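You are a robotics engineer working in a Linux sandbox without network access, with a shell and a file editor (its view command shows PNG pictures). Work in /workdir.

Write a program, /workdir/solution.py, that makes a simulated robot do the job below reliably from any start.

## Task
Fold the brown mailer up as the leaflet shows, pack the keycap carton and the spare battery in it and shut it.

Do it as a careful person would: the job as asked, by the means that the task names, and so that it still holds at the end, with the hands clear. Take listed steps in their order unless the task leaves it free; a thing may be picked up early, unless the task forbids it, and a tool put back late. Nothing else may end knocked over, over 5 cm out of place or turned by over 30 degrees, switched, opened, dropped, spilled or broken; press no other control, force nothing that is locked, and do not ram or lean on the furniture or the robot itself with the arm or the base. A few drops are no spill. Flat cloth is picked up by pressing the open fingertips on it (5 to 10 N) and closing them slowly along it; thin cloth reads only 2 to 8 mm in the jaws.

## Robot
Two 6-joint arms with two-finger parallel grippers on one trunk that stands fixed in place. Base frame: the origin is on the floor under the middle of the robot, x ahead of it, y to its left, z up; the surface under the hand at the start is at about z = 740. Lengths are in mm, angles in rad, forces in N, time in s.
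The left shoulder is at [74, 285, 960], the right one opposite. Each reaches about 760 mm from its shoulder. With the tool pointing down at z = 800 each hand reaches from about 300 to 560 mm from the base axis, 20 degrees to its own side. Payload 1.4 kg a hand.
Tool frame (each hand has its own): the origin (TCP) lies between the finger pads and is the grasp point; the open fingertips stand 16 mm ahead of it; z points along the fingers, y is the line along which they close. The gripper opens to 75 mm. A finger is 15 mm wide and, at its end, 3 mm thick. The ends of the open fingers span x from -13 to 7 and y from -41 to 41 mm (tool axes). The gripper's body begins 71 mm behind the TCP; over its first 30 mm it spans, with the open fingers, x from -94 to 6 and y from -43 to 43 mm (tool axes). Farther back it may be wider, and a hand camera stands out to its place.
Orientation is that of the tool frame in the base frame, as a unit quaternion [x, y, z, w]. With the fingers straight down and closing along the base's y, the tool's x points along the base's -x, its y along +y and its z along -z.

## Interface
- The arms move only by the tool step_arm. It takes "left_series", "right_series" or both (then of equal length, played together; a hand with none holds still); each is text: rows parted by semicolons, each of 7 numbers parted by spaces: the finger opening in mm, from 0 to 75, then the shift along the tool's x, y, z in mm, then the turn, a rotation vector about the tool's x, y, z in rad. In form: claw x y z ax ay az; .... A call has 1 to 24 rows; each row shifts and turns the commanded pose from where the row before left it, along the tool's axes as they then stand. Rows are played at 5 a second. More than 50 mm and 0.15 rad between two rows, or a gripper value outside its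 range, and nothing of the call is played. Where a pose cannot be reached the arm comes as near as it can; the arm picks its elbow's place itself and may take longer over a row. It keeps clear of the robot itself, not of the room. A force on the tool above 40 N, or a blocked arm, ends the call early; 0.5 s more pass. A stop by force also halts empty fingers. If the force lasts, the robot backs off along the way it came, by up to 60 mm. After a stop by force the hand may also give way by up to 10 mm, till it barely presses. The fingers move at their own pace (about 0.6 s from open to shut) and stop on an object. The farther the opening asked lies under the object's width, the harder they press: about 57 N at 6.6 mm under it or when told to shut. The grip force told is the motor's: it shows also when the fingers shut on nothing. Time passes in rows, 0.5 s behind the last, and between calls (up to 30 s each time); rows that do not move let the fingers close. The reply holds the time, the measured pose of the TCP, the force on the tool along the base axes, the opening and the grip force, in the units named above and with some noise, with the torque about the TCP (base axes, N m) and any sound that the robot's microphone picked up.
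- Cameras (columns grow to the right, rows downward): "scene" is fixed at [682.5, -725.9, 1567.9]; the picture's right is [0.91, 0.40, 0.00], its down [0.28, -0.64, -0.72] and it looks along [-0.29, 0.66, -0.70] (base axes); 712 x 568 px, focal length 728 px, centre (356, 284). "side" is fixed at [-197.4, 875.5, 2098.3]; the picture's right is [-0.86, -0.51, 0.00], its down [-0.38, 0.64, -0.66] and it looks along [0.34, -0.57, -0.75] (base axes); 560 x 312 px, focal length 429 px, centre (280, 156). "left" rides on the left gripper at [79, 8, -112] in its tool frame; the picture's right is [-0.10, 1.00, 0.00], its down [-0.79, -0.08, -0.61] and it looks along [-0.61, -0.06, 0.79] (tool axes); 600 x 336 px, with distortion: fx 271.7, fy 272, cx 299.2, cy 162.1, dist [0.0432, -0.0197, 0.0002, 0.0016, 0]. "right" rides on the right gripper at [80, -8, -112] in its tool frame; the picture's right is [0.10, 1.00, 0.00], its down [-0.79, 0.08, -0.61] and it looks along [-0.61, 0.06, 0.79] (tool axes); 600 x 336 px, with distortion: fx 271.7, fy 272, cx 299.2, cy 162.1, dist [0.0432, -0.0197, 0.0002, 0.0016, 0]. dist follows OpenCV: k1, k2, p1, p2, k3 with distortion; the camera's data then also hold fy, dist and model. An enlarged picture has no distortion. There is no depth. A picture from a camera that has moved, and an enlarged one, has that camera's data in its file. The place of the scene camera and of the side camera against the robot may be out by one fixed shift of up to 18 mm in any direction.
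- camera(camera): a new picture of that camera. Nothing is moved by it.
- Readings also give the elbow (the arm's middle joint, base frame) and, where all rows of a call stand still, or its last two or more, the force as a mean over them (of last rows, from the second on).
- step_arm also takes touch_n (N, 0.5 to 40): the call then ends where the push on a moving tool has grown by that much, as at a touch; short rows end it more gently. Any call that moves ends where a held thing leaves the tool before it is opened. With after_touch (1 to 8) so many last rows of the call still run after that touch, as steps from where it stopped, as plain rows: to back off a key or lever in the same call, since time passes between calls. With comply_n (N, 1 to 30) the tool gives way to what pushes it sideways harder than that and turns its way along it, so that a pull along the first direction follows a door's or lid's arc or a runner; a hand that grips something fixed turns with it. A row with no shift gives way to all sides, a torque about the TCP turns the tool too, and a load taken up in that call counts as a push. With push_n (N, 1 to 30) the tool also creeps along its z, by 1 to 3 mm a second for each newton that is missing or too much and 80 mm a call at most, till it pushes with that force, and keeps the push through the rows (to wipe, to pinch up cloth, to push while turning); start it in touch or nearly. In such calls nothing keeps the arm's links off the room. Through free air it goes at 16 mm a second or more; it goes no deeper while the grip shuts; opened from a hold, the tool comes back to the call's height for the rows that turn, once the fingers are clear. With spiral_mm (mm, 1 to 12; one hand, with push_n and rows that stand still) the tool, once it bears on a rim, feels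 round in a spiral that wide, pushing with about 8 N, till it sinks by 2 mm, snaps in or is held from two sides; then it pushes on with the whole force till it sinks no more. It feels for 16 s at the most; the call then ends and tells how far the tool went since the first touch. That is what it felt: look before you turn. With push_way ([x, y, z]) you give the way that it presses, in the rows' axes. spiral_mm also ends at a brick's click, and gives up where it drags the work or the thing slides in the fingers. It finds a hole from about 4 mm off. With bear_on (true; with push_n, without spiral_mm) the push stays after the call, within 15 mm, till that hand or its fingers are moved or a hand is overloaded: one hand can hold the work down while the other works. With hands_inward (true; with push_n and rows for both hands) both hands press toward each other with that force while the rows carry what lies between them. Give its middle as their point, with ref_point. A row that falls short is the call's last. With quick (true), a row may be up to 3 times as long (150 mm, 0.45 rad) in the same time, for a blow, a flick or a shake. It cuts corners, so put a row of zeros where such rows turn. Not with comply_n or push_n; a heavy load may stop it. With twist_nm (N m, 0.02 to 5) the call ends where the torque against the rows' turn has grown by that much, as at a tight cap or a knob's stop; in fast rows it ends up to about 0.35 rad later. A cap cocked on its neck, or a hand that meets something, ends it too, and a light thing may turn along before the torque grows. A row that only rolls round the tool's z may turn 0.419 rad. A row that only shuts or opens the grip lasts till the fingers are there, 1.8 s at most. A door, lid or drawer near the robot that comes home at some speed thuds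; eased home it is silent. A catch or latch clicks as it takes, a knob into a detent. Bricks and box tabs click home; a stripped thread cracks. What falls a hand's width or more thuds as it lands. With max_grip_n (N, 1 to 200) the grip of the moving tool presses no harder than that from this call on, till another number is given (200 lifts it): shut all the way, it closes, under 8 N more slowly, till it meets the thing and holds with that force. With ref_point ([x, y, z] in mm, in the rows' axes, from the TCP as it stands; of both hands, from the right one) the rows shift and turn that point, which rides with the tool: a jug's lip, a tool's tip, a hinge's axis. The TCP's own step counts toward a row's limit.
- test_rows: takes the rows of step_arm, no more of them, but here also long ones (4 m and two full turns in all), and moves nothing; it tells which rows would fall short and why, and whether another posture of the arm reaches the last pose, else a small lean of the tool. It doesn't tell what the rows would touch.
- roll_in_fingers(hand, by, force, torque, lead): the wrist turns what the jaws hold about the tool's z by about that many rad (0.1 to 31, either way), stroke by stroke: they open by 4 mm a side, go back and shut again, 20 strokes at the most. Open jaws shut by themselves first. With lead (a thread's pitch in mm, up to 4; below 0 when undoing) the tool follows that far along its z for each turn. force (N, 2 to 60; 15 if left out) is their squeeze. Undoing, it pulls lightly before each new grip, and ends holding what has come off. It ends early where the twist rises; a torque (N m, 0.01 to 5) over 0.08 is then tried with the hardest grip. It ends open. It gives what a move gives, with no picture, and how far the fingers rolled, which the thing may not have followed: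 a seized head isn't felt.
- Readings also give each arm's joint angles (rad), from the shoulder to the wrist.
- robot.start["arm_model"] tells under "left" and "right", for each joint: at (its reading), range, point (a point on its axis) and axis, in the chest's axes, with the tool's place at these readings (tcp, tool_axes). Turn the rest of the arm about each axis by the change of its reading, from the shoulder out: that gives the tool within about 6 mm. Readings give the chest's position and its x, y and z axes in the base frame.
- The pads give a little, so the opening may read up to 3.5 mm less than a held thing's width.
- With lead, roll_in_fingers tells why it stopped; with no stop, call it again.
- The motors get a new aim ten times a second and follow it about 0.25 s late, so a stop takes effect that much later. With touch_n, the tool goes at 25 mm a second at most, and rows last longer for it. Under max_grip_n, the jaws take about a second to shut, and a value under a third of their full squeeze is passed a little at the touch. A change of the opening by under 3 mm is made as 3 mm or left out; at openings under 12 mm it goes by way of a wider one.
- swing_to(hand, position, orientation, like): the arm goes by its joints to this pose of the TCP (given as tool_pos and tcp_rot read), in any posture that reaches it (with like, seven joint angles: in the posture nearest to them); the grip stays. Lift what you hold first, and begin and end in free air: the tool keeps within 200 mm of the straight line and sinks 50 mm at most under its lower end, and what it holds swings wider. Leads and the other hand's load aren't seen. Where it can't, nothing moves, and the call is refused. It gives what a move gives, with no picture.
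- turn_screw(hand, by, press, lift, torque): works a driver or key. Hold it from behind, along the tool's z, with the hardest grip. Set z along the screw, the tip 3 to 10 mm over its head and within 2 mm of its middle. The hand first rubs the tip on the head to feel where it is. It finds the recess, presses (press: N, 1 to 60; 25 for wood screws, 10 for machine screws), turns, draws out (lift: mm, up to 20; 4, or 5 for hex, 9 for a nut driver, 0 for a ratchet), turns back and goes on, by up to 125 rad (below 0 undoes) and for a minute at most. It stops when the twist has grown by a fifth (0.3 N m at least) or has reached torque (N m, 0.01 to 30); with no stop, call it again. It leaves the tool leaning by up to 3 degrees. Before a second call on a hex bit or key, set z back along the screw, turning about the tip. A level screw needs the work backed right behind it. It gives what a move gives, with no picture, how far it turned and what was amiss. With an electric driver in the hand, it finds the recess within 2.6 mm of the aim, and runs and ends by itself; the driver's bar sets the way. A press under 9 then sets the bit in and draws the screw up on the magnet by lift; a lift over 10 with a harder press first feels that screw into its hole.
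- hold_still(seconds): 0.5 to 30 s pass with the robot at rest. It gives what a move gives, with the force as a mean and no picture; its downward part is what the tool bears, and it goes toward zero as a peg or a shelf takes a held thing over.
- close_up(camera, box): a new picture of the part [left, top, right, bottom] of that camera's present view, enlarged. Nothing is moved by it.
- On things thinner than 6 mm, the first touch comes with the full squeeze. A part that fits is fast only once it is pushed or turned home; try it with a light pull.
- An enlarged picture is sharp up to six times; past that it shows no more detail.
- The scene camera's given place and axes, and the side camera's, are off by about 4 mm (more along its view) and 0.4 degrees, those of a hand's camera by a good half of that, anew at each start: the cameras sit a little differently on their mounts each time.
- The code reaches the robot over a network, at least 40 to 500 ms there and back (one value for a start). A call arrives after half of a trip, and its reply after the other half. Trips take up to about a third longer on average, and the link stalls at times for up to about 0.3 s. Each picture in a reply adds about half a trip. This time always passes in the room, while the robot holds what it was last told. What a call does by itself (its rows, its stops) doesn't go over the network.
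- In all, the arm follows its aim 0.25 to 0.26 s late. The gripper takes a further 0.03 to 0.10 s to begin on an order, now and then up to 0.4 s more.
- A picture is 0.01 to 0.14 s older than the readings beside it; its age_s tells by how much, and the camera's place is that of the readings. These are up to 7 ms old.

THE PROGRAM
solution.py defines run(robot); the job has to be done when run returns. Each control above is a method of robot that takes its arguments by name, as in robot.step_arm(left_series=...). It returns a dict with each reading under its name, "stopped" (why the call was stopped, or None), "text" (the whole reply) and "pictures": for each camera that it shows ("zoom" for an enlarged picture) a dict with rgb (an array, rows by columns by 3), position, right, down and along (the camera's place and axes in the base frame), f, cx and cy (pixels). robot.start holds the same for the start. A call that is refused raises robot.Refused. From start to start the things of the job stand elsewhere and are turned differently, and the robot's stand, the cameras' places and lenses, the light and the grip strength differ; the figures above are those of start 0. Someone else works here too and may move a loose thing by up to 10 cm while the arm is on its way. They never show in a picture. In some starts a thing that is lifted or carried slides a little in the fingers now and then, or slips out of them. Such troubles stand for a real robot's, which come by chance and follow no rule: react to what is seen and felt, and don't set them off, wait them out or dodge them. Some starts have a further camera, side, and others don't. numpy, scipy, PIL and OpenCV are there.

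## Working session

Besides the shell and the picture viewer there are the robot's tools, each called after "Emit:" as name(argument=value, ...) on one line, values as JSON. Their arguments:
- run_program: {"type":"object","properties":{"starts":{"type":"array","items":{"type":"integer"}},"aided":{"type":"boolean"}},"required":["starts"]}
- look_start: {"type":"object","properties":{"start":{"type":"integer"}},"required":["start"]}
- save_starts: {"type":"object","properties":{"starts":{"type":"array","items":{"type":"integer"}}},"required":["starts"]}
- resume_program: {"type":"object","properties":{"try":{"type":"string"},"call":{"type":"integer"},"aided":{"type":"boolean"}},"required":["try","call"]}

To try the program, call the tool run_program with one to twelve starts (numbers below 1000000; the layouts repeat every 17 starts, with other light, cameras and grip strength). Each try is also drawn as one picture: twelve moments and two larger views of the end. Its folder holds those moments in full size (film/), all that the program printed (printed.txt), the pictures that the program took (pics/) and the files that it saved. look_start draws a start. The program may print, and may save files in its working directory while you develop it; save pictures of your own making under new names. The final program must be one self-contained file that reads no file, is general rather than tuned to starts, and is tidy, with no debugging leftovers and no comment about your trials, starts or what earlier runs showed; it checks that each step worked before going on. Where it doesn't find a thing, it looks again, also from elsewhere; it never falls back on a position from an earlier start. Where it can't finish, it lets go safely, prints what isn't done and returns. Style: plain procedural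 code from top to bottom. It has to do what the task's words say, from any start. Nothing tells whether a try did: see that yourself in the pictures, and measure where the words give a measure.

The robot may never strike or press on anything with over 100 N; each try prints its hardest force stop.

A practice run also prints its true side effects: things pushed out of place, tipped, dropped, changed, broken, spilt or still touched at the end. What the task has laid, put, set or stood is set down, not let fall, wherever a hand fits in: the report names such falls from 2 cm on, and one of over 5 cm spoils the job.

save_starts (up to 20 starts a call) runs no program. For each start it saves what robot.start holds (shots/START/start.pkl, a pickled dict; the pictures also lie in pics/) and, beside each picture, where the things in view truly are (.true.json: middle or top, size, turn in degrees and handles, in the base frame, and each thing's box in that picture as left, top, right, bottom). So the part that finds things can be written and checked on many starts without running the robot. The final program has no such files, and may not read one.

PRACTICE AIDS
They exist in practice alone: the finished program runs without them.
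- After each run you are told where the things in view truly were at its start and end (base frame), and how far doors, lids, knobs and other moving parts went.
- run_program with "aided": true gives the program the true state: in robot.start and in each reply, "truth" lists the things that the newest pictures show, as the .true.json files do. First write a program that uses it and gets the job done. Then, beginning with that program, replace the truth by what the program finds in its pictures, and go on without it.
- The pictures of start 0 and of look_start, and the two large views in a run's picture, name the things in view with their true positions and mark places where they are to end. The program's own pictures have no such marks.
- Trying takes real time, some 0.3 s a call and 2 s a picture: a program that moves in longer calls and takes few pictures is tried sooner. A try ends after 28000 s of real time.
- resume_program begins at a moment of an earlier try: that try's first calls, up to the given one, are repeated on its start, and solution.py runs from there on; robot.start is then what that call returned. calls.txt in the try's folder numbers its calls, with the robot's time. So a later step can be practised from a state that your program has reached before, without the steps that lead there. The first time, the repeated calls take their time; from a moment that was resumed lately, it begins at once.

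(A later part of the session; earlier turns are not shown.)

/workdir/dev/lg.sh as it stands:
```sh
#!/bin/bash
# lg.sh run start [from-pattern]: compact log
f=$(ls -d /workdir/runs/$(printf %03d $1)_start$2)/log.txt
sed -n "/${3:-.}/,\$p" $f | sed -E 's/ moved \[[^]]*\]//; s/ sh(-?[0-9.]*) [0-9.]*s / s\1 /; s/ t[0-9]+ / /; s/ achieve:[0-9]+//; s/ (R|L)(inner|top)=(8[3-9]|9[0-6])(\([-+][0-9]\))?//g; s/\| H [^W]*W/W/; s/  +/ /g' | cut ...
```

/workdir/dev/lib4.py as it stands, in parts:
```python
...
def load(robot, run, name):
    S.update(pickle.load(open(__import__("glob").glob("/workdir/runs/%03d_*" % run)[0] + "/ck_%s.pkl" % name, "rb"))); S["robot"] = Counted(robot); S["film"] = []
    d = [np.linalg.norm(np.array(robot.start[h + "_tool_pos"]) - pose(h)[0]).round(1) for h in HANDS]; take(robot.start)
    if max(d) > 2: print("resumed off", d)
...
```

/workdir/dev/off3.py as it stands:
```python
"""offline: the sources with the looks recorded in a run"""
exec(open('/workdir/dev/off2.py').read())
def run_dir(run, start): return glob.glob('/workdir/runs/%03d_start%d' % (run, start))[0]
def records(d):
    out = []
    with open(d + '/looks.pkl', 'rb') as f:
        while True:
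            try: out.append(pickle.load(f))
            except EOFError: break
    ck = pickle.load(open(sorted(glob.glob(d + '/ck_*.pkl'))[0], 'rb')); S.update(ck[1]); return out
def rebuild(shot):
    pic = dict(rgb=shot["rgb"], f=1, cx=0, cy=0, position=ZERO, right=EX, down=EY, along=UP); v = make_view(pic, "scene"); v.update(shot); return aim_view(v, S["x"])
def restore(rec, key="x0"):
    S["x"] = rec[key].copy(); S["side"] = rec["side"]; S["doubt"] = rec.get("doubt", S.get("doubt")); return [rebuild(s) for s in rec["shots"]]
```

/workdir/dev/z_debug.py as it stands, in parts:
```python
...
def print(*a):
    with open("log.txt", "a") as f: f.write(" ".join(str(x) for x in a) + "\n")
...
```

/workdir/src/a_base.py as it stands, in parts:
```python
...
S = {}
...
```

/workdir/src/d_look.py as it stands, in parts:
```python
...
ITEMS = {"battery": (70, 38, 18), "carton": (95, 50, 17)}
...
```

```bash
cd /workdir; cat src/d_look.py; cat dev/t19.py
```

```text
def photograph(camera):
    """A view from a hand's camera, or the part of the scene camera's view that holds the mailer."""
    if camera != "scene":
        return make_view(call("camera", camera=hand(camera))["pictures"][hand(camera)], hand(camera))
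    wide, middle = aim_view(S["scene"], S["x"]), np.r_[S["x"][BOX:BOX + 2], TABLE + 50]
    size = np.array(wide["dark"].shape[::-1])
    half = size * min(0.5, 240 * wide["f"][0] / np.linalg.norm(middle - wide["eye"]) / size[1])
    centre = np.clip(project(wide, middle)[0], half, size - half)
    box = np.clip([centre - half, centre + half], 0, size).ravel().tolist()
    return make_view(call("close_up", camera=camera, box=box)["pictures"]["zoom"], camera)


def pose_grid(pose, shifts, turns):
    return pose + np.stack(np.meshgrid(shifts, shifts, turns), -1).reshape(-1, 3)


def carry_all(points, pose, poses):
    """The points as they ride along from pose to each of the poses."""
    (c, s), (x, y) = cos_sin(poses[:, 2:] - pose[2]), (points[:, :2] - pose[:2]).T
    return np.dstack([poses[:, :1] + c * x - s * y, poses[:, 1:2] + s * x + c * y, points[:, 2] + 0 * c])


def search_pose(views, span, step, reach):
    """Moves the estimate to the place within span mm where the edges fit best."""
    pose, count = S["x"][BOX:BOX + 3], int(span / step)
    poses = pose_grid(pose, step * np.arange(-count, count + 1), step / 3 * np.arange(-count, count + 1))
    score = -0.1 * np.linalg.norm((poses - pose) * [1, 1, 3], axis=1)
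    for view in views:
        _, points, along = visible_edges(S["x"], view["eye"])
        points, along = points[::3], along[::3]
        for yaw in np.unique(poses[:, 2]):
            these, middle = poses[:, 2] == yaw, np.r_[pose[:2], yaw]
            runs = np.diff([project(view, carry(p, pose, middle))[0] for p in (points, points + along)], axis=0)[0]
            uv, ok = project(view, carry_all(points, pose, poses[these]))
            score[these] += (evidence(view, reach)[(direction_bin(runs), *pixel(view, uv))] * ok).sum(1)
    S["x"][BOX:BOX + 3] = poses[score.argmax()]


def search_creases(views, ranges):
    """Tries the creases through their ranges, from the floor outward: first a crease together with the next one, then each alone."""
    names = sorted(ranges, key=NAMES.index)
    pairs = [[PANELS[name][0], name] for name in names if PANELS[name][0] in ranges and name.split()[-1] not in ("ear", "wing")]
    rounds = [(pair, 5, 8) for pair in pairs] + [([name], 3, 4) for name in names if name not in sum(pairs, [])]
    for group, step, reach in sorted(rounds, key=lambda round: NAMES.index(round[0][-1])) + [([name], 2, 3) for name in names]:
        names = [name for name in names if name not in group]
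        counted = 1 - CARRIED[:, [NAMES.index(name) - 1 for name in names]].max(1, initial=0)
        slots, x, scores = [CREASE[name] for name in group], S["x"].copy(), []
        tried = np.dstack(np.meshgrid(*[np.arange(ranges[name][0], ranges[name][1] + 1, step) for name in group])).reshape(-1, len(group))
        for x[slots] in tried:
            scores.append(agreement(views, x, reach)[0] @ counted)
        S["x"][slots] = tried[(scores - 0.05 * abs(tried - S["x"][slots]).sum(1)).argmax()]


def named(name):
    return name if name in CREASE else ("right " if S["side"] > 0 else "left ") + name


def angle(name):
    return S["x"][CREASE[named(name)]]


def expect(angles):
    for name, value in angles.items():
        S["x"][CREASE[named(name)]] = value


def share(views):
    """From -1 to 1: how well the views bear the estimate out."""
    total, count = agreement(views, S["x"])
    return total.sum() / (count.sum() + 20)


def suspect(ranges):
    """Notes creases that the next look has to search for, each with the range that it may be in."""
    S["ranges"].update({named(name): span for name, span in ranges.items()})


def measure(views, ranges):
    """Fits the expected shape, and the one found by searching the doubtful creases; keeps what the pictures bear out better."""
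    believed, results = S["x"].copy(), []
    for doubtful in ({}, {name: span for name, span in ranges.items() if name not in S["locked"]})[:1 + bool(ranges)]:
        S["x"] = believed.copy()
        search_creases(views, doubtful)
        fit(views, np.r_[3, 3, 1, [0.05 if name in S["locked"] else 3 if abs(angle(name)) > 2 else 0.5 for name in CREASE]])
        results.append((agreement(views, S["x"])[0].sum(), S["x"].copy()))
    S["x"] = max(results, key=lambda result: result[0])[1]


def glance(ranges, camera="work"):
    """Measures creases with one hand's camera alone."""
    measure([photograph(camera)], {named(name): span for name, span in ranges.items()})


def look():
    """Measures the mailer's pose and its creases with three cameras; searches farther where they fit badly."""
    views, believed, results = [photograph(camera) for camera in ("left", "right", "scene")], S["x"].copy(), []
    for spans in ([(24, 4, 4)], [(130, 10, 9), (12, 3, 3)]):
        S["x"] = believed.copy()
        for span in spans:
            search_pose(views, *span)
        measure(views, S["ranges"])
        results.append((share(views), S["x"].copy()))
        if results[-1][0] > 0.4:
            break
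    S["x"], S["ranges"] = max(results, key=lambda result: result[0])[1], {}
    use_frame(S["x"][BOX:BOX + 3])
    return views


# ---------------------------------------------------------------- the things to be packed

ITEMS = {"battery": (70, 38, 18), "carton": (95, 50, 17)}


def item_tone(view, name):
    """How far each pixel's colour is from the table's toward the orange battery's or the green carton's, up to 1."""
    if name not in view:
        red = cv2.GaussianBlur(view["colour"][..., 1], (0, 0), 1)
        red -= np.median(red[(view["tint"] > 0.3) & ~view["dark"]])
        view[name] = np.clip(red / 1.8 if name == "battery" else -red / 1.6, 0, 1)
    return view[name]


def item_scores(view, name, poses, base, margin):
    """For each pose and side of the thing, how much more its colour shows just inside its outline than outside."""
    length, width, height = ITEMS[name]
    out = np.repeat([EX, EY, -EX, -EY], 9, 0)
    rim = (out + cross(UP, out) * np.tile(np.linspace(-0.8, 0.8, 9), 4)[:, None]) * [length / 2, width / 2, 0]
    inner, outer = [carry_all(rim + out * d, ZERO, poses) for d in (-margin, margin)]
    hides_foot = ((view["eye"] - inner) * (outer - inner)).sum(2, keepdims=True) < 0
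    tones = []
    for points in (inner, outer):
        uv, ok = project(view, points + UP * (TABLE + base + height * hides_foot), hands=False)
        tones.append(np.where(ok, sample(item_tone(view, name), uv), np.nan))
    return np.nan_to_num(tones[0] - tones[1]).reshape(-1, 4, 9).mean(2)


def fit_item(views, name, place, base=0):
    """The thing's pose near place, and how clearly its two worst opposite sides show."""
    pose, turns = np.r_[place[:2], 0], np.arange(0, 180, 10)
    for step in (6, 2, 0.7):
        poses = pose_grid(pose, step * np.arange(-4, 5), turns)
        sides = np.array([item_scores(view, name, poses, base, max(step, 2.5)) for view in views])
        best = sides.sum((0, 2)).argmax()
        pose, turns = poses[best], step * np.arange(-3, 4) / 2
    return pose, sides[:, best].max(0).reshape(2, 2).mean(0).min()


def find_item(views, name, base=0):
    """Searches the table within reach for the thing; None where it does not show."""
    grid, votes, found = table_grid(base + 12, 5), 0, []
    for view in views:
        uv, ok = project(view, grid, hands=False)
        votes = votes + ok * (sample(item_tone(view, name), uv) > 0.85)
    votes = cv2.GaussianBlur(votes.astype(np.float32), (0, 0), 3) * (grid[..., 0] > 90) * (grid[..., 0] < 720)
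    for _ in range(3):
        place = grid.reshape(-1, 3)[votes.argmax()]
        votes *= np.linalg.norm(grid - place, axis=2) > 60
        found.append(fit_item(views, name, place, base))
    pose, clarity = max(found, key=lambda candidate: candidate[1])
    return pose if clarity > 0.4 else None


exec(open('/workdir/dev/dry2.py').read())
gap = lambda h: 2; held = lambda n: True; photograph = lambda c: None
def fit_item(v, n, p, b=0): return (np.array(p, float) if abs(p[2]) < 400 else np.r_[p[:2], 0 if n == "battery" else 90]), 1
for n, pose in (("battery",(586,277,-62)),("carton",(558,-89,154)),("carton",(546,-409,48)),("carton",(491,-503,28)),("battery",(177,440,56)),("battery",(235,229,59)),("battery",(260,241,21)),("battery",(291,126,-30)),("battery",(287,200,63)),("battery",(322,237,-27)),("carton",(299,-404,76)),("battery",(529,231,74)),("carton",(600,-300,70))):
    setup(); at([450,0,-90]); rest(); S["support"] = S["room"] = np.full((180, 300), 500.); S["swept"] = np.zeros((20,3)); S[n] = np.array(pose, float); S["side"] = 1 if n == "carton" else -1
    print(n, pose, "lean %.0f" % np.degrees(np.arcsin(-from_above(n)[2,0])), end=" "); go(put_aside, n)
```

```bash
cd /workdir; W=220 dev/lg.sh 85 12 'handle carton' | grep -v '^ look' | head -80
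```

```text
== handle carton put_aside #27 t37
== slide_mailer 17 #30 t37
 lag [ 2. -2. -2.] [3. 0. 3.]
 #63 stopped in row 13 (right hand): the force on the tool passed its limit at 40 N (the readings are from after the stop); the commanded pose is now the measured one
sliding the mailer: stopped in row 13 (right hand): the force on the tool passed its limit at 40 N (the readings are from after the stop); the commanded pose is now the measured one
 anchored [-1. 1. -2.] [-4. 0. -4.] -> [ 1. -1. -1.] [-2. 0. -4.]
 #75 stopped in row 14 (right hand): the force on the tool passed its limit at 40 N (the readings are from after the stop); the commanded pose is now the measured one
sliding the mailer: stopped in row 14 (right hand): the force on the tool passed its limit at 40 N (the readings are from after the stop); the commanded pose is now the measured one
 anchored [-3. 1. -2.] [-3. -0. -3.] -> [ 0. -1. -1.] [ 1. 1. -2.]
== achieve fold the front wall R #102 t150
== achieve fold the back wall R #120 t195
 #132 the left forearm leant on something, up to 7 N
 #133 the left forearm leant on something, up to 7 N
== slide_mailer 6 #137 t249
== achieve fold the ears R #157 t280
== achieve fold the ears L #173 t323
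== achieve lock the side wall R #189 t366
 #211 heard: click, click
== achieve lock the side wall L #218 t434
 #236 heard: click, click
== handle battery pack #243 t486
 item20 #245 locate:1317 battery [502. 342.7 18. ] clar 0.67 err [ 1.3 -1.5 -0.3] z 9 tilt 0 
 item22 #256 pack:1428 battery [380.3 44.2 2. ] clar 0.61 err [ 4.6 -0.1 -0.3] z 100 tilt 10 
 item23 #267 pack:1435 battery [397.5 42.3 -2. ] clar 0.43 err [19.9 -3. -2.3] z 12 tilt 0 
 item25 #274 locate:1317 battery [416.8 42.3 -1. ] clar 0.36 err [39.2 -3. -1.3] z 12 tilt 0 
moving the battery: the left arm cannot reach
 item27 #292 locate:1317 battery [401.5 58.3 87. ] clar 0.27 err [23.9 13. 86.7] z 12 tilt 0 
moving the battery: the left arm cannot reach
 item29 #310 locate:1317 battery [402.2 57.6 87. ] clar 0.29 err [24.6 12.3 86.7] z 12 tilt 0 
moving the battery: the left arm cannot reach
 item31 #328 locate:1317 battery [401.5 57.6 89. ] clar 0.28 err [23.9 12.3 88.7] z 12 tilt 0 
moving the battery: the left arm cannot reach
 item33 #346 locate:1317 battery [402.8 57.6 88. ] clar 0.25 err [25.2 12.3 87.7] z 12 tilt 0 
moving the battery: the left arm cannot reach
 item35 #364 locate:1317 battery [403.5 57.6 85. ] clar 0.26 err [25.9 12.3 84.7] z 12 tilt 0 
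moving the battery: the left arm cannot reach
 item37 #382 locate:1317 battery [418.8 41.6 -2. ] clar 0.38 err [41.2 -3.7 -2.3] z 12 tilt 0 
moving the battery: the left arm cannot reach
 item39 #400 locate:1317 battery [418.8 42.3 -1. ] clar 0.35 err [41.2 -3. -1.3] z 12 tilt 0 
moving the battery: the left arm cannot reach
 item41 #418 locate:1317 battery [418.2 41.6 -2. ] clar 0.36 err [40.6 -3.7 -2.3] z 12 tilt 0 
moving the battery: the left arm cannot reach
 lag [-3. 1. 1.] [ 0. 4. -3.]
Stopped: could not put the battery in its place. Not done: packing, shutting the lid.
 peek43 #439 end box [ 1 -1] +0 W 117 -27 145 (0.1 0.0 0.6) g9 lag 0 -4 -1
done calls 439 real 773
```

```bash
cd /workdir; cat dev/v.py; cat src/c_see.py | sed -n 1,110p
```

```text
"""v.py run start index... : the pictures of those records, with the estimate drawn in if an index ends with +"""
exec(open('/workdir/dev/off3.py').read())
ims = []; R = None; a = sys.argv[1:]; run = int(a.pop(0))
for t in a:
    if t.endswith(":"): R = records(run_dir(run, int(t[:-1]))); continue
    t, _, pick = t.partition("/"); rec = R[int(t.rstrip("+"))]; V = restore(rec, "x")
    if pick: V = [V[int(c)] for c in pick]
    for v in V[-3:]:
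        im = draw(v) if t.endswith("+") else np.ascontiguousarray(v["rgb"][:, :, ::-1]); cv2.putText(im, "%s %s" % (t, rec["tag"]), (5, 20), 0, .6, (0, 255, 255), 2); ims.append(im)
n = len(ims); montage(ims, 1 if n == 1 else 2 if n <= 4 else 3, 700 if n <= 2 else 600 if n <= 4 else 480)
# ---------------------------------------------------------------- seeing
# One vector S["x"] holds all that is estimated: for each arm six errors each of its foot, its joints' readings and
# its camera's mount; six of the scene camera's mount; the mailer's x, y and yaw; and the angles of its creases.

SLOT = {"left": 0, "right": 18, "scene": 36}
BOX = 42
CREASE = {name: BOX + 3 + i for i, name in enumerate(NAMES[1:])}
SIZE = BOX + 3 + len(CREASE)
FIRST_GUESS = np.r_[np.tile(np.eye(18)[4] * -0.75, 2), np.zeros(SIZE - 36)]
FIRST_DOUBT = np.array(([2, 2, 2.5, 0.2, 0.3, 0.2, 0.6, 0.35, 0.35, 2, 2, 2] + [2] * 3 + [0.15] * 3) * 2 + [12] * 3 + [0.5] * 3)
BINS = 8


def make_view(picture, camera):
    """A picture's colours as logarithms, where it shows the dark hands, its edges, and the camera's mount."""
    logs = cv2.GaussianBlur(np.log(picture["rgb"].astype(np.float32) + 8), (0, 0), 0.7)
    colour = np.dstack([logs.mean(2), 6 * (logs[..., 0] - logs[..., 1]), 4 * (logs[..., 1] - logs[..., 2])])
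    smooth = cv2.GaussianBlur(colour, (0, 0), 1.5)
    tint = smooth[..., 1] / 6 + smooth[..., 2] / 4
    dark = cv2.morphologyEx(((smooth[..., 0] < 4.45) & (tint < 0.36)).astype(np.uint8), cv2.MORPH_OPEN, np.ones((5, 5)))
    view = dict(camera=camera, rgb=picture["rgb"], colour=colour, tint=tint, dark=cv2.dilate(dark, np.ones((9, 9))) > 0,
                f=np.array([picture["f"], picture.get("fy", picture["f"])]), centre=np.array([picture["cx"], picture["cy"]]),
                lens=picture.get("dist", [0] * 5), p=np.array(picture["position"], float), doubt=0.02,
                R=np.column_stack([picture[axis] for axis in ("right", "down", "along")]))
    if camera in HANDS:
        p, R = read_pose(camera)
        view.update(q=true_joints(camera) - offsets(camera), p=R.T @ (view["p"] - p), R=R.T @ view["R"],
                    doubt=0.08 + 0.04 * np.linalg.norm(S["push"][camera]))
    return aim_view(view, S["x"])


def twist(axis, point):
    return np.radians(np.hstack([cross(point, axis), axis]))


def aim_view(view, x, own=np.zeros(6)):
    """Puts the camera where the estimate has it; notes how it moves with each of its parameters."""
    k = SLOT[view["camera"]]
    mount, p, R, twists = x[k:k + 6] + own, ZERO, np.eye(3), []
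    if view["camera"] in HANDS:
        p, R, points, axes = chain(view["camera"], view["q"] + np.radians(x[k + 6:k + 12] + own), x[k:k + 6])
        mount, twists = x[k + 12:k + 18], [np.eye(3, 6), twist(np.eye(3), points[0]), twist(axes, points)]
    view["eye"] = p + R @ (view["p"] + mount[:3])
    view["axes"] = R @ rot(np.radians(mount[3:])) @ view["R"]
    view["twists"] = np.vstack(twists + [R.T @ np.eye(3, 6), twist(R.T, view["eye"])])
    return view


def project(view, points, hands=True):
    """Pixel positions, and whether they lie in the picture and, unless hands is false, clear of the dark hands."""
    d = (points - view["eye"]) @ view["axes"]
    ahead = d[..., 2] > 0.5 * np.linalg.norm(d, axis=-1)
    x, y = np.moveaxis(d[..., :2] / np.where(ahead, d[..., 2], 1e4)[..., None], -1, 0)
    k1, k2, p1, p2, k3 = view["lens"]
    r2 = x * x + y * y
    scale = 1 + r2 * (k1 + r2 * (k2 + r2 * k3)) + 2 * (p1 * y + p2 * x)
    uv = view["centre"] + view["f"] * np.stack([x * scale + p2 * r2, y * scale + p1 * r2], -1)
    inside = (uv > 3).all(-1) & (uv < np.array(view["dark"].shape[::-1]) - 3).all(-1)
    return uv, ahead & inside & ~(hands & view["dark"][pixel(view, uv)])


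def pixel(view, uv):
    rows, columns = view["dark"].shape
    return np.clip(uv[..., 1], 0, rows - 1).astype(int), np.clip(uv[..., 0], 0, columns - 1).astype(int)


def sample(image, uv):
    flat = uv.reshape(-1, 2).astype(np.float32) - 0.5
    padded = np.vstack([flat, np.zeros((500 - len(flat) % 500, 2), np.float32)]).reshape(-1, 500, 2)
    values = cv2.remap(image, padded[..., 0], padded[..., 1], cv2.INTER_LINEAR, borderMode=cv2.BORDER_REPLICATE)
    return values.reshape(-1, *image.shape[2:])[:len(flat)].reshape(uv.shape[:-1] + image.shape[2:])


def panel_poses(x):
    poses = folded({name: x[i] for name, i in CREASE.items()}, turn(UP, x[BOX + 2]), np.array([x[BOX], x[BOX + 1], TABLE]))
    return np.array([R for R, _ in poses.values()]), np.array([p for _, p in poses.values()])


def visible_edges(x, eye):
    """The cut edges and bent creases that can be seen from eye: their panels, points and directions."""
    Q, t = panel_poses(x)
    panel, crease = RIM[:, 0].astype(int), RIM[:, 5] > 0
    local_eye = np.einsum("pji,pj->pi", Q, eye - t) - 1.5 * UP
    flat, out = np.c_[RIM[:, 1:3], 0 * panel], np.c_[RIM[:, 3:5], 0 * panel]
    sight = local_eye[panel] - flat
    near, facing = np.sign(sight[:, 2:]) * UP, (sight * out).sum(1)
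    bend = np.radians(x[BOX + 2 + panel]) * crease
    outside = (sight[:, 2] < 0) | (facing * np.sin(bend) > sight[:, 2] * np.cos(bend))
    corner = out * np.sin(bend / 2)[:, None] - UP * np.cos(bend / 2)[:, None]
    groups = [(~crease, near), (~crease & (facing > 0), -near), ((bend > 0.7) & outside, corner)]
    index = np.concatenate([np.flatnonzero(use) for use, _ in groups])
    panel, flat = panel[index], flat[index] + 1.5 * (UP + np.vstack([off[use] for use, off in groups]))
    points = np.einsum("nij,nj->ni", Q[panel], flat) + t[panel]
    rays = (points - eye) @ Q
    share = -local_eye[:, 2:] / np.where(abs(rays[..., 2]) < 1e-6, 1e-6, rays[..., 2])
    hit = np.clip(local_eye[:, None, :2] + share[..., None] * rays[..., :2] + [230.5, 130.5], 0, [459, 419]).astype(int)
    before = (share > 0) & ((1 - share) * np.linalg.norm(points - eye, axis=1) > 4) & (abs(local_eye[:, 2:] + rays[..., 2]) > 1.6)
    seen = ~(before & (FACES[np.arange(len(Q))[:, None], hit[..., 1], hit[..., 0]] > 0)).any(0)
    seen &= ~np.array(["ear" in name and x[CREASE[name.split()[0] + " inner"]] > 70 for name in NAMES])[panel] & (points[:, 2] > TABLE - 0.5)
    return panel[seen], points[seen], np.einsum("nij,nj->ni", Q[panel], cross(UP, out[index]))[seen]


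def in_picture(view, x):
    """The visible edge points that fall in the picture, with their pixels and their directions there."""
    panel, points, along = visible_edges(x, view["eye"])
    uv, ok = project(view, points)
    step = project(view, points[ok] + along[ok])[0] - uv[ok]
    return panel[ok], points[ok], uv[ok], step / (np.linalg.norm(step, axis=1)[:, None] + 1e-9)
```

```bash
cd /workdir; python3 dev/v.py 85 12: 20 22 23 25 27 24 ; echo
```

```text
(no output)
```

View /workdir/pics/v.png

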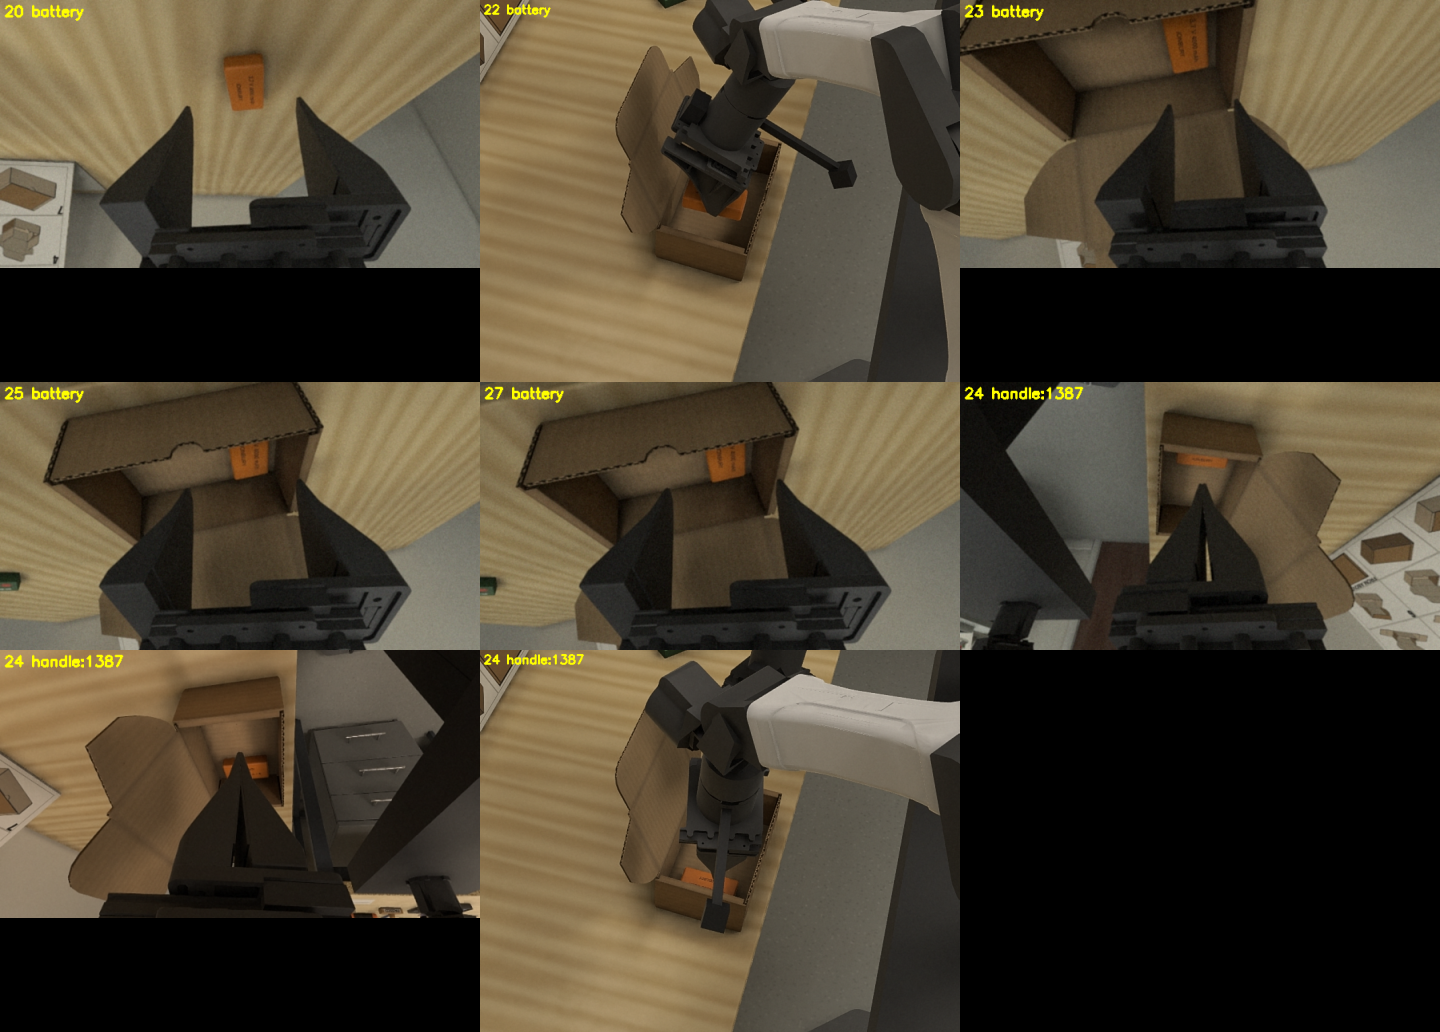

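```bash
cd /workdir; cat src/b_model.py | sed -n 1,72p | grep -n "def carry" -A6; cat dev/dry2.py | head -40; ls runs/085_start10/ck_*; cat > dev/t20.py <<'E'
import pickle, sys
exec(open('/workdir/dev/off3.py').read())
key, st, d = pickle.load(open(sys.argv[1], 'rb')); S.update(st); print(key, S["places"])
im = np.dstack([np.clip(S["support"], 0, 255)] * 3).astype(np.uint8); im[S["support"] == 0] = (120, 0, 0)
im = cv2.resize(im, None, fx=4, fy=4, interpolation=0)
P = lambda p: (int((p[1] + 750) / 5 * 4), int(p[0] / 5 * 4))
for p in S["swept"]: cv2.circle(im, P(p), 1, (0, 200, 0), -1)
for n in ITEMS: cv2.circle(im, P(S[n]), 20, (0, 0, 255), 2)
for y in (300, -300): cv2.circle(im, P([60, y]), 400, (0, 255, 255), 1)
cv2.imwrite('/workdir/pics/v.png', im[::-1, ::-1])
E
python3 dev/t20.py runs/085_start10/ck_27.pkl
```

```text
"""dry run of the sources: reach, joint limits and clearances"""
import sys, glob, pickle
src = "".join(open(f).read() for f in sorted(glob.glob('/workdir/src/*.py'))); exec(compile(src, 'solution.py', 'exec'))
_c = open('/workdir/dev/clear.py').read(); _c = _c[:_c.index('def check(')].replace("fk(h, q, True)", "chain(h, q)").replace("[.3, .5, .1]", "np.array([.3, .5, .1])"); exec(_c)
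np.set_printoptions(precision=1, suppress=True, linewidth=200)
FREE = 20; ALL = False
def setup(d='/workdir/runs/067_start0'):
    st = pickle.load(open(d + '/start.pkl', 'rb')); begin(type("R", (), dict(start=st)))
def play(Q, **kw):
    n = max(len(s) for s in Q.values()); lim = {}; near = {}; gp = cg = (999, 0); dqm = (0, 0, ''); zmin = xmin = 999
    tree, N = scene_tree({k: round(S["x"][i]) for k, i in CREASE.items()}); bp, bR = np.r_[S["x"][BOX:BOX + 2], TABLE], turn(UP, S["x"][BOX + 2])
    for k in range(n):
        for h, st in Q.items():
            q, dq, g, F = st[min(k, len(st) - 1)]; S["q"][h] = q; S["push"][h] = F; S["grip"][h] = g; S["sent"][h] = q + dq
        if k % 2 and k < n - 1: continue
        X = {}; C = {}
        for h in HANDS:
            q = S["q"][h]; Xw, back = arm_pts(h, q, 2 * round(S["grip"][h] / 2)); X[h] = (Xw - bp) @ bR; C[h] = arm_pts(h, S["sent"][h], 2 * round(S["grip"][h] / 2))[0]
            if h not in Q: continue
            dqm = max(dqm, (np.degrees(np.abs(S["sent"][h] - q).max()), np.degrees(np.linalg.norm(rotvec(fk(h, q)[1] @ fk(h, S["sent"][h])[1].T))), h[0]))
            L = S["arm"][h]["limits"]; qs = S["sent"][h]; m = np.minimum(qs - L[:, 0], L[:, 1] - qs); lim[h] = min(lim.get(h, (9, 0)), (m.min(), m.argmin()))
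            zmin = min(zmin, X[h][back > 80, 2].min()); low = C[h][C[h][:, 2] < 915]; xmin = min(xmin, low[:, 0].min() if len(low) else 999)
            if tree:
                d, i = tree.query(X[h][back > FREE], distance_upper_bound=16); ok = np.isfinite(d)
                for p in set(N[i[ok]]): key = h[0] + ":" + p.replace(" ", ""); near[key] = min(near.get(key, (99,)), (d[ok][N[i[ok]] == p].min() - 1.5, k))
        gp = min(gp, (cKDTree(X["left"]).query(X["right"], distance_upper_bound=80)[0].min(), k)); cg = min(cg, (cKDTree(C["left"]).query(C["right"], distance_upper_bound=80)[0].min(), k))
    f = sys._getframe(2)
    t = " ".join(filter(None, [" ".join("%s-lim%.2f(j%d)" % (h[0], *v) for h, v in lim.items() if v[0] < .1), "gap%.0f@%d" % gp if gp[0] < 25 else "", "CMD%.0f@%d" % cg if cg[0] < 25 else "", "dq%.1f/%.1f%s" % dqm if dqm[0] > 11 else "", "z%.0f" % zmin if zmin < 20 else "", "x%.0f" % xmin if xmin < 180 else "", " ".join("%s %.0f@%d" % (k, *v) for k, v in sorted(near.items(), key=lambda t: t[1]) if v[0] < 6)]))
    if t or ALL: print("  %s:%d rows %d" % (f.f_code.co_name, f.f_lineno, n), t)
    D["rows"] += n + 3
D = dict(rows=0)
def look(): use_frame(S["x"][BOX:BOX + 3]); return [None] * 3
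def glance(r, c=0): pass
def wait(s): pass
def true_joints(h): return S["q"].get(h, read_joints(h))
def at(pose, **angles):
    S["x"][BOX:BOX + 3] = pose; use_frame(pose); expect({k.replace("_", " "): v for k, v in angles.items()})
def go(f, *a):
    print(f.__name__, S["side"])
    try: f(*a)
runs/085_start10/ck_0.pkl
runs/085_start10/ck_27.pkl
handle carton put_aside (array([358.,  20., -95.]), array([393.,  70., -85.]))
```

View /workdir/pics/v.png

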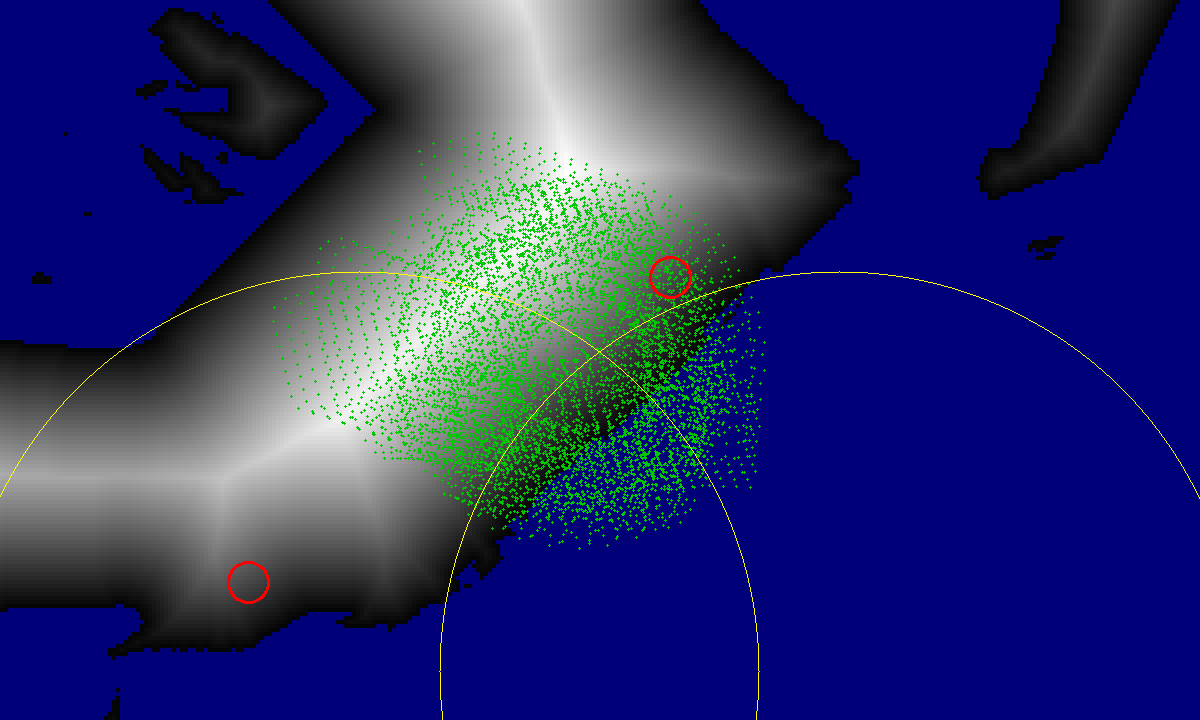

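```bash
cd /workdir; cat src/f_fold.py; grep -n "def carry" -A6 src/*.py | head -12
```

```text
# ---------------------------------------------------------------- folding

LID_BACK = (-45, 21)


def rest():
    """Both hands go to where they are clear of the mailer and their cameras see it."""
    move(options=dict(max_grip_n=200), work=[way([115, -20, 145], ori(-15, 14, -5), 0)], hold=[way([-115, -20, 145], ori(195, -14, -5), 0)])
    anchor()
    S["trail"] = []


def come_away():
    """The hands go straight up and over to their rest."""
    lift_off()
    swing(work=way([150, -20, 160], ori(-15, 14, -5), 0), hold=way([-150, -20, 160], ori(195, -14, -5), 0))
    rest()


def recover():
    """After a trouble the hands come to rest, if they can by the way that they came."""
    try:
        back_out()
        rest()
    except Trouble:
        come_away()


def hold_down(p, R, above=90):
    """The holding hand's way down onto the point p, on which it then presses."""
    S["hold"] = way(p, R)
    return [way(p + above * UP, R, 0), way(p + 10 * UP, R), way(p, R, mm=5), brace(ZERO)]


def brace(push, rows=4):
    return dict(S["hold"], push=work_axes() @ push - 16 * UP, rows=rows)


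def let_go(above=90):
    return [dict(S["hold"], p=S["hold"]["p"] + z * UP) for z in (0, 12, above)]


def panel(name, **angles):
    """The turn and shift of a wall or the lid in the mailer's frame."""
    return folded({**{crease: angle(crease) for crease in ("front", "back", "lid")}, **angles})[name]


def swung(out, angle):
    """Directions along and across a flap that points out when flat and is raised by angle."""
    c, s = cos_sin(angle)
    return out * c + UP * s, UP * c - out * s


def edge_way(flap, angle, press, lift, rock=24, yaw=4, deep=0, beyond=0, z=0, down=0, grip=62, back=7, **pace):
    """The outer finger's pad against a flap's far edge, pressing toward the crease and lifting."""
    out, along = flap["out"], flap["along"]
    R = turn(cross(out, along), yaw) @ tilt(tilt(frame(-UP, along), along, rock), out, back)
    radial, across = swung(out, angle)
    return way(flap["crease"] + z * UP + radial * (flap["reach"] + beyond), R, grip, fingertip(R, out, grip / 2) + [6.5, 0, -deep],
               across * lift - radial * press - UP * down, on_pad=True, **pace)


def catch_edge(flap, press):
    """Presses the pad against the flat card's edge and rocks it, so that the edge rides up onto the pad."""
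    touch = edge_way(flap, 0, 0, 0, 0, -9, beyond=8, z=-3, mm=4)
    move(work=[edge_way(flap, 0, 0, 0, 0, -9, beyond=10, z=6), touch])
    z = where("work", touch["at"])[2] - 0.5
    move(hold=[brace(flap["out"] * press / 2, 6)],
         work=[edge_way(flap, 0, 0, 0, 0, -9, beyond=6, z=z, rows=1), edge_way(flap, 0, 3, 0, 0, -9, z=z, down=1, rows=3),
               edge_way(flap, 0, press, 0, 0, -9, z=z, down=1.5, rows=3)])
    move(work=[edge_way(flap, 0, press, 0, 24, -9, z=z, down=3, rows=8)])
    move(work=[edge_way(flap, 0, press, 0, z=z, down=2, rows=5)])


def raise_front(attempt):
    flap = dict(crease=np.array([55, -54, 0]), out=-EY, along=EX, reach=60)
    leant = tilt(ori(-107), [-1, 0.3, 0], 35)
    holding = hold_down(np.array([-14, 38, 2]), leant, 50)
    suspect({"front": (0, 111), "left front ear": (-24, 6), "right front ear": (-24, 6)})
    move(hold=[way([-120, 30, 100], leant)])
    if angle("front") < 15:
        swing(work=edge_way(flap, 0, 0, 0, 0, -9, beyond=10, z=35))
        move(hold=holding)
        catch_edge(flap, 8)
        move(work=[edge_way(flap, 6, 8, 1.8, deep=5, rows=3), edge_way(flap, 16, 8, 4.4, deep=5, rows=3),
                   edge_way(flap, 30, 7, 4.6, deep=5, rows=4), edge_way(flap, 55, 4, 4.6, 26, 0, 8, rows=5)])
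        expect({"front": 50})
        glance({"front": (0, 75)})
        if angle("front") < 30:
            raise Trouble("the front wall's edge slipped off the finger")
    else:
        behind = min(angle("front") - 10, 55)
        swing(work=edge_way(flap, behind, 0, 0, 26, 0, 8, 8, z=50))
        move(hold=holding)
        move(work=[edge_way(flap, behind, 0, 0, 26, 0, 8, 8, mm=10), edge_way(flap, 55, 2, 4.6, 26, 0, 10, mm=5)])
    R = ori(0, 30, -5)

    def over(angle, r, push=0, grip=34, mm=8):
        radial, across = swung(-EY, angle)
        return way([63, -54, 0] + r * radial, R, grip, fingertip(R, -EY, grip / 2) + 6 * EX, push * across, mm=mm, on_pad=True)

    move(hold=[brace(-3 * EY)], work=[edge_way(flap, 70, 1, 4.5, 28, 0, 14, grip=55, mm=5), over(90, 46, 5, 40)])
    move(work=[over(120, 50, 5), over(144, 52, 10)])
    wait(12)
    move(hold=[brace(ZERO)], work=[over(130, 52, 2), over(100, 52), over(80, 52), over(80, 100, mm=20)])
    move(hold=let_go(), work=[way([150, -20, 120], R)])
    expect({"front": 86, "left front ear": -11, "right front ear": -11})


def lid_height():
    Q, t = panel("lid")
    return (Q @ [80, 212, 1.5] + t)[2]


def raise_back(attempt):
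    out, along = heading(70.4), heading(-19.6)
    point, leant, upright = np.array([-8, -16, 2]), ori(180, -20, -26), ori(180, -20, -5)
    holding = [way(point + [0, 3, 10], upright), way(point + [0, 0, 8], leant)] + hold_down(point, leant)[2:]
    R = tilt(tilt(frame(-UP, along), along, 10), out, 5)
    pad = fingertip(R, out, 31) + 6 * EX

    def edge(off, z, press=0, down=0, **pace):
        return way([96, 207, z] + out * off, R, 62, pad, -out * press - UP * down, **pace)

    def lift(angle, x, r, press=0, push=0, z=0, mm=8):
        radial, across = swung(EY, angle)
        return way([x, 54, z] + r * radial, R, 62, pad, push * across - press * (radial + 0.35 * EX), mm=mm)

    def under(angle, x, r, press=0, push=0, z=0, R=ori(0, 35, 22), mm=12):
        radial, across = swung(EY, angle)
        return way([x, 54, z] + r * radial, R, 0, fingertip(R, -EY, 2.5), push * across - press * radial, mm=mm)

    suspect({"front": (54, 99), "back": (0, 111), "lid": LID_BACK, "left back ear": (-24, 6), "right back ear": (-24, 6)})
    swing(hold=way(point + [-25, 5, 80], upright, 0), work=way([170, 120, 110], R, 0))
    move(hold=holding)
    if lid_height() < 12:
        move(work=[edge(8, 35), edge(8, 6), edge(8, -1, mm=4), edge(-1, -1, mm=4)])
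        move(hold=[brace(2 * out)], work=[edge(-2, -1, 3, 7, rows=4), edge(-2, -1, 5, 2, rows=3), edge(-2, -1, 5, rows=2)])
        move(work=[lift(angle, 95, 150, 4.8, 1.7, -1, 4) for angle in (10, 22, 35)])
        move(hold=[brace(ZERO)], work=[lift(22, 95, 153, 1, 0.5, -2), lift(15, 98, 160), lift(15, 108, 165)])
        expect({"back": 8})
        glance({"back": (0, 24)})
        if lid_height() < 8:
            raise Trouble("the lid's edge slipped off the finger")
    low, start = tilt(frame(-UP, along), along, 35), np.clip(angle("back") - 12, 8, 55)
    stages = [(25, 83, 156, 4, 1.5, -16, low, 6), (45, 83, 154, 3, 1.5, -16, low, 8), (60, 83, 152, 2, 1.5, -16, low),
              (75, 83, 135, 1, 1.5, 0, ori(0, 35, 0)), (90, 83, 130, 1, 1.5), (105, 80, 115, 1, 1.7), (115, 70, 85, 1, 2.3),
              (122, 62, 55, 1, 3.5), (142, 62, 55, 0, 10)]
    move(work=[under(start + 12, 110 + 1.4 * (start - 8), 180, R=low, mm=20), under(start, 105, 170, z=-16, R=low, mm=15),
               under(start, 85, 160, z=-16, R=low, mm=8), under(start, 83, 158, 4, z=-16, R=low, mm=8)])
    move(work=[under(*stage) for stage in stages if stage[0] > start])
    wait(12)
    move(work=[under(125, 62, 55, 0, 2, mm=8), under(95, 62, 55, mm=8), under(60, 62, 55, mm=15), under(60, 170, 60, mm=40),
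               way([190, 50, 70], ori(0, 35, 0)), way([180, -10, 110], ori(0, 25, -8))])
    move(hold=[S["hold"], way(point + [0, 3, 8], leant), way([-30, -5, 10], ori(180, -25, -10)), way([-60, -5, 90], ori(180, -25, -10))])
    expect({"front": angle("front") - 10, "back": 82, "lid": -20, "left back ear": -11, "right back ear": -11})


# For each ear: its angle, how far out and up it is pushed, the hand's lean toward X and Y, and the push.
EAR_STROKES = {
    "back": [(-14, 95, 22, 28, 18), (-38, 46, 18, 28, 22), (-10, 38, 18, 28, 25, 1), (35, 37, 18, 34, 10, 2),
             (80, 37, 18, 35, -10, 2.3), (120, 37, 18, 30, -20, 2.3), (150, 37, 18, 30, -28, 2.3)],
    "front": [(-22, 95, 30, 30, -5), (-42, 48, 20, 30, -10), (-10, 38, 18, 30, -18, 1), (35, 37, 18, 34, -12, 2),
              (80, 37, 18, 35, 0, 2.3), (120, 37, 18, 35, 10, 2.3), (145, 37, 18, 35, 14, 2.3)]}
EAR_FOLDED = 80


def fold_ears(attempt):
    def behind(wall, angle, r, up, lean_x, lean_y, push=0):
        (Q, t), (radial, across) = panel(wall), swung(EX, angle)
        point = [85, (54 + up) * (1 if wall == "back" else -1), 1.5] + r * radial
        return way(Q @ point + t, ori(-160, lean_x, lean_y), 0, push=push * Q @ across)

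    suspect({"front": (48, 99), "back": (48, 99), "lid": LID_BACK, "front ear": (-15, 120), "back ear": (-15, 120)})
    move(hold=hold_down(np.array([-46, -3, 2]), ori(180, -20, -8)),
         work=[way([180, -10, 110], ori(-30, 25, -8)), way([200, 0, 70], ori(-100, 25, 0)), way([190, 30, 45], ori(-160, 28, 10))])
    for wall, strokes in EAR_STROKES.items():
        if angle(wall + " ear") < EAR_FOLDED:
            move(work=[behind(wall, *stroke) for stroke in strokes[:2]])
            move(10, work=[behind(wall, *stroke) for stroke in strokes[2:]])
            wait(4 + 6 * attempt)
            move(14, work=[behind(wall, *stroke[:5]) for stroke in strokes[5:3:-1]]
                 + [behind(wall, 60, 60, 25, *strokes[4][3:5]), behind(wall, 35, 100, 40, *strokes[4][3:5])])
            expect({wall + " ear": 86})
    move(hold=let_go(), work=[way([190, -30, 100], ori(-90, 25, 0)), way([170, -10, 110], ori(0, 25, -8))])


def straighten_walls():
    """Folding the ears has bent both walls outward; this pushes them upright again."""
    def wing(back, x=100, off=5, push=0):
        Q, t = panel("lid", back=back)
        return way(Q @ [x, 205, 1.5] + t + [0, off, -18], ori(0, 35, -8), 0, push=-push * EY)

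    def front(angle, r, off, push=0, x=60):
        radial, across = swung(-EY, angle)
        return way([x, -54, 1.5] + r * radial + off * across, ori(0, 35, -8), 0, push=push * across)

    if angle("back") < 82:
        now = angle("back")
        move(work=[way([200, 40, 110], ori(0, 35, -8)), wing(now, 150, 20), wing(now, 100, 20)])
        move(12, work=[wing(now), wing(max(now, 78), push=0.5), wing(92, push=1.5), wing(75), wing(75, 165)])
        expect({"back": 83})
    if angle("front") < 82:
        move(work=[way([190, -20, 90], ori(0, 35, -8)), front(55, 55, -8, x=140), front(55, 50, -8)])
        move(12, work=[front(75, 48, -6, 1), front(90, 48, -6, 3), front(60, 50, -8), front(55, 55, -8, x=140)])
        expect({"front": 85})
    move(work=[way([200, -30, 100], ori(0, 35, -8))])


def lift_side_flap():
    flap = dict(crease=np.array([88.3, -8, 0]), out=EX, along=-EY, reach=127)
    move(work=[edge_way(flap, 0, 0, 0, 0, -9, beyond=10, z=45)])
    catch_edge(flap, 6)
    move(work=[edge_way(flap, 4, 5, 0.8, deep=5, rows=3), edge_way(flap, 14, 4, 1.4, deep=5, rows=4),
               edge_way(flap, 30, 3, 1.5, deep=5, rows=5), edge_way(flap, 55, 1.5, 1.5, 26, 0, 10, rows=6)])
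    expect({"outer": 45, "top": 12, "inner": 10})
    glance({"outer": (0, 66)})
    if angle("outer") < 25:
        raise Trouble("the side flap's edge slipped off the finger")
    move(hold=[brace(EX)], work=[edge_way(flap, 85, 0, 1.5, 26, 0, 14, -3, back=12, rows=6)])
    move(15, work=[edge_way(flap, 65, 0, 0, 26, 0, 14, -1, back=12), edge_way(flap, 50, 0, 0, 26, 0, 0, 23, back=12)])
    expect({"outer": 37, "top": 2, "inner": 1})


def side_finger(which, x, z, lean, grip=0, push=ZERO):
    """One fingertip of the hand that reaches over the side wall from the front: the inner (-1) or the outer one (1)."""
    R = ori(-90, lean, -25)
    return way([x, 4, z], R, grip, fingertip(R, which * EX, grip / 2), push, on_pad=True)


def roll_side_wall():
    """The fingers push the side flap upright; then, opening, they roll its end over and down."""
    def outside(angle, r, lean, push=0, grip=0):
        radial, across = swung(EX, angle)
        return side_finger(1 if grip else -1, *([88.3, 0, 1.5] + r * radial - 3 * across)[::2], lean, grip, push * across)

    def rolled(angle, lean, grip, push_x, push_z):
        radial, across = swung(EX, 90 + angle)
        point = [88.3 - 6.8 * angle / 150, 0, 62.5] + 45 * radial - 2 * across
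        return side_finger(-1, *point[::2], lean, grip, np.array([push_x, 0, push_z]))

    now, bent = angle("outer"), angle("top") > 30
    suspect({"outer": (0, 96), "top": (45, 90), "inner": (45, 108)})
    if bent:
        move(work=[side_finger(1, 200, 110, 35, 75), side_finger(1, 180, 35, 35, 75), outside(now - 15, 55, 35, 0, 75)])
        move(10, work=[outside(now, 48, 35, 2, 75), outside(max(now, 70), 46, 35, 3, 75), outside(90, 46, 35, 3.5, 75), outside(90, 44, 20, 3, 68)])
    else:
        move(work=[way([215, 0, 130], ori(-90, 25, -25), 0), outside(now - 22, 135, 28), outside(now - 14, 105, 28)])
        move(12, work=[outside(now, 105, 28, 1), outside(70, 105, 25, 1.6), outside(90, 106, 22, 2)])
        move(10, work=[rolled(20, 18, 12, -3.3, -1.2), rolled(45, 14, 45, -2.5, -2.5), rolled(65, 12, 64, -1.5, -3.2), rolled(90, 12, 62, 0, -3.5)])
    move(8, work=[rolled(105, 11, 56, -1, -3.4), rolled(120, 10, 50, -1.5, -3), rolled(135, 9, 42, -2, -2.5), rolled(150, 8, 32, -2.5, -2)])


def lock_side_wall():
    """The fingers pinch the rolled wall together and the palm presses it down, so that its tabs click into the floor."""
    def palm(z, grip, push, lean=0, x=85, **pace):
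        return way([x, y, z], ori(-90, lean, -45), grip, at, push, **pace)

    at, y = np.array([6, 0, -58]), -22
    move(5, work=[palm(69, 29, [-2, 1.5, -1], x=77), palm(69, 29, [-2, 1.5, -1], x=77, rows=2)])
    y = where("work", at)[1]
    move(work=[palm(67, 0, ZERO, rows=4), palm(67, 0, ZERO, rows=5)])
    move(options=dict(max_grip_n=8), work=[palm(65, 0, -6 * UP, -2, rows=4), palm(64, 0, -16 * UP, -2, rows=5), palm(64, 0, -16 * UP, -2, rows=4)])
    move(options=dict(max_grip_n=200), work=[palm(64, 22, -16 * UP, -2, rows=3), palm(64, 22, -16 * UP, -2, rows=2)])
    if S["clicks"] < 2:
        move(work=[palm(64, 22, -21 * UP, -5, rows=3), palm(64, 22, -21 * UP, -5, rows=3)])
    move(hold=[brace(ZERO, 6)], work=[palm(66, 22, ZERO, rows=6), palm(70, 32, ZERO, rows=2), way([85, 0, 90], ori(-90, 0, -25))])


SIDE_WALL = ("front ear", "back ear", "outer", "top", "inner")


def build_side(attempt):
    suspect({"lid": LID_BACK, "outer": (0, 60)})
    move(hold=hold_down(np.array([-28, 0, 2]), ori(180, -32, -3)), work=[way([180, -10, 130], ori(0, 25, -8))])
    if angle("outer") < 20 and angle("top") < 30:
        straighten_walls()
        lift_side_flap()
    roll_side_wall()
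    try:
        lock_side_wall()
    finally:
        if S["clicks"] >= 2:
            S["locked"] |= {named(name) for name in SIDE_WALL}
            expect(dict.fromkeys(SIDE_WALL + ("front", "back"), 90))
    move(hold=let_go(), work=[way([140, -10, 120], ori(-45, 20, -15), 0)])


src/c_see.py:143:def carry(points, old, new):
src/c_see.py-144-    """Points that ride along as the mailer goes from one pose to another."""
src/c_see.py-145-    return (points - [old[0], old[1], 0]) @ turn(UP, new[2] - old[2]).T + [new[0], new[1], 0]
src/c_see.py-146-
src/c_see.py-147-
src/c_see.py-148-def fit(views, doubt, widths=(3, 3, 2, 2, 1.5, 1.5, 1, 1, 1), learn=False):
src/c_see.py-149-    """Draws the estimate onto the pictures' edges; doubt is how far the mailer's pose and angles may be out."""
--
src/d_look.py:17:def carry_all(points, pose, poses):
src/d_look.py-18-    """The points as they ride along from pose to each of the poses."""
src/d_look.py-19-    (c, s), (x, y) = cos_sin(poses[:, 2:] - pose[2]), (points[:, :2] - pose[:2]).T
src/d_look.py-20-    return np.dstack([poses[:, :1] + c * x - s * y, poses[:, 1:2] + s * x + c * y, points[:, 2] + 0 * c])
```

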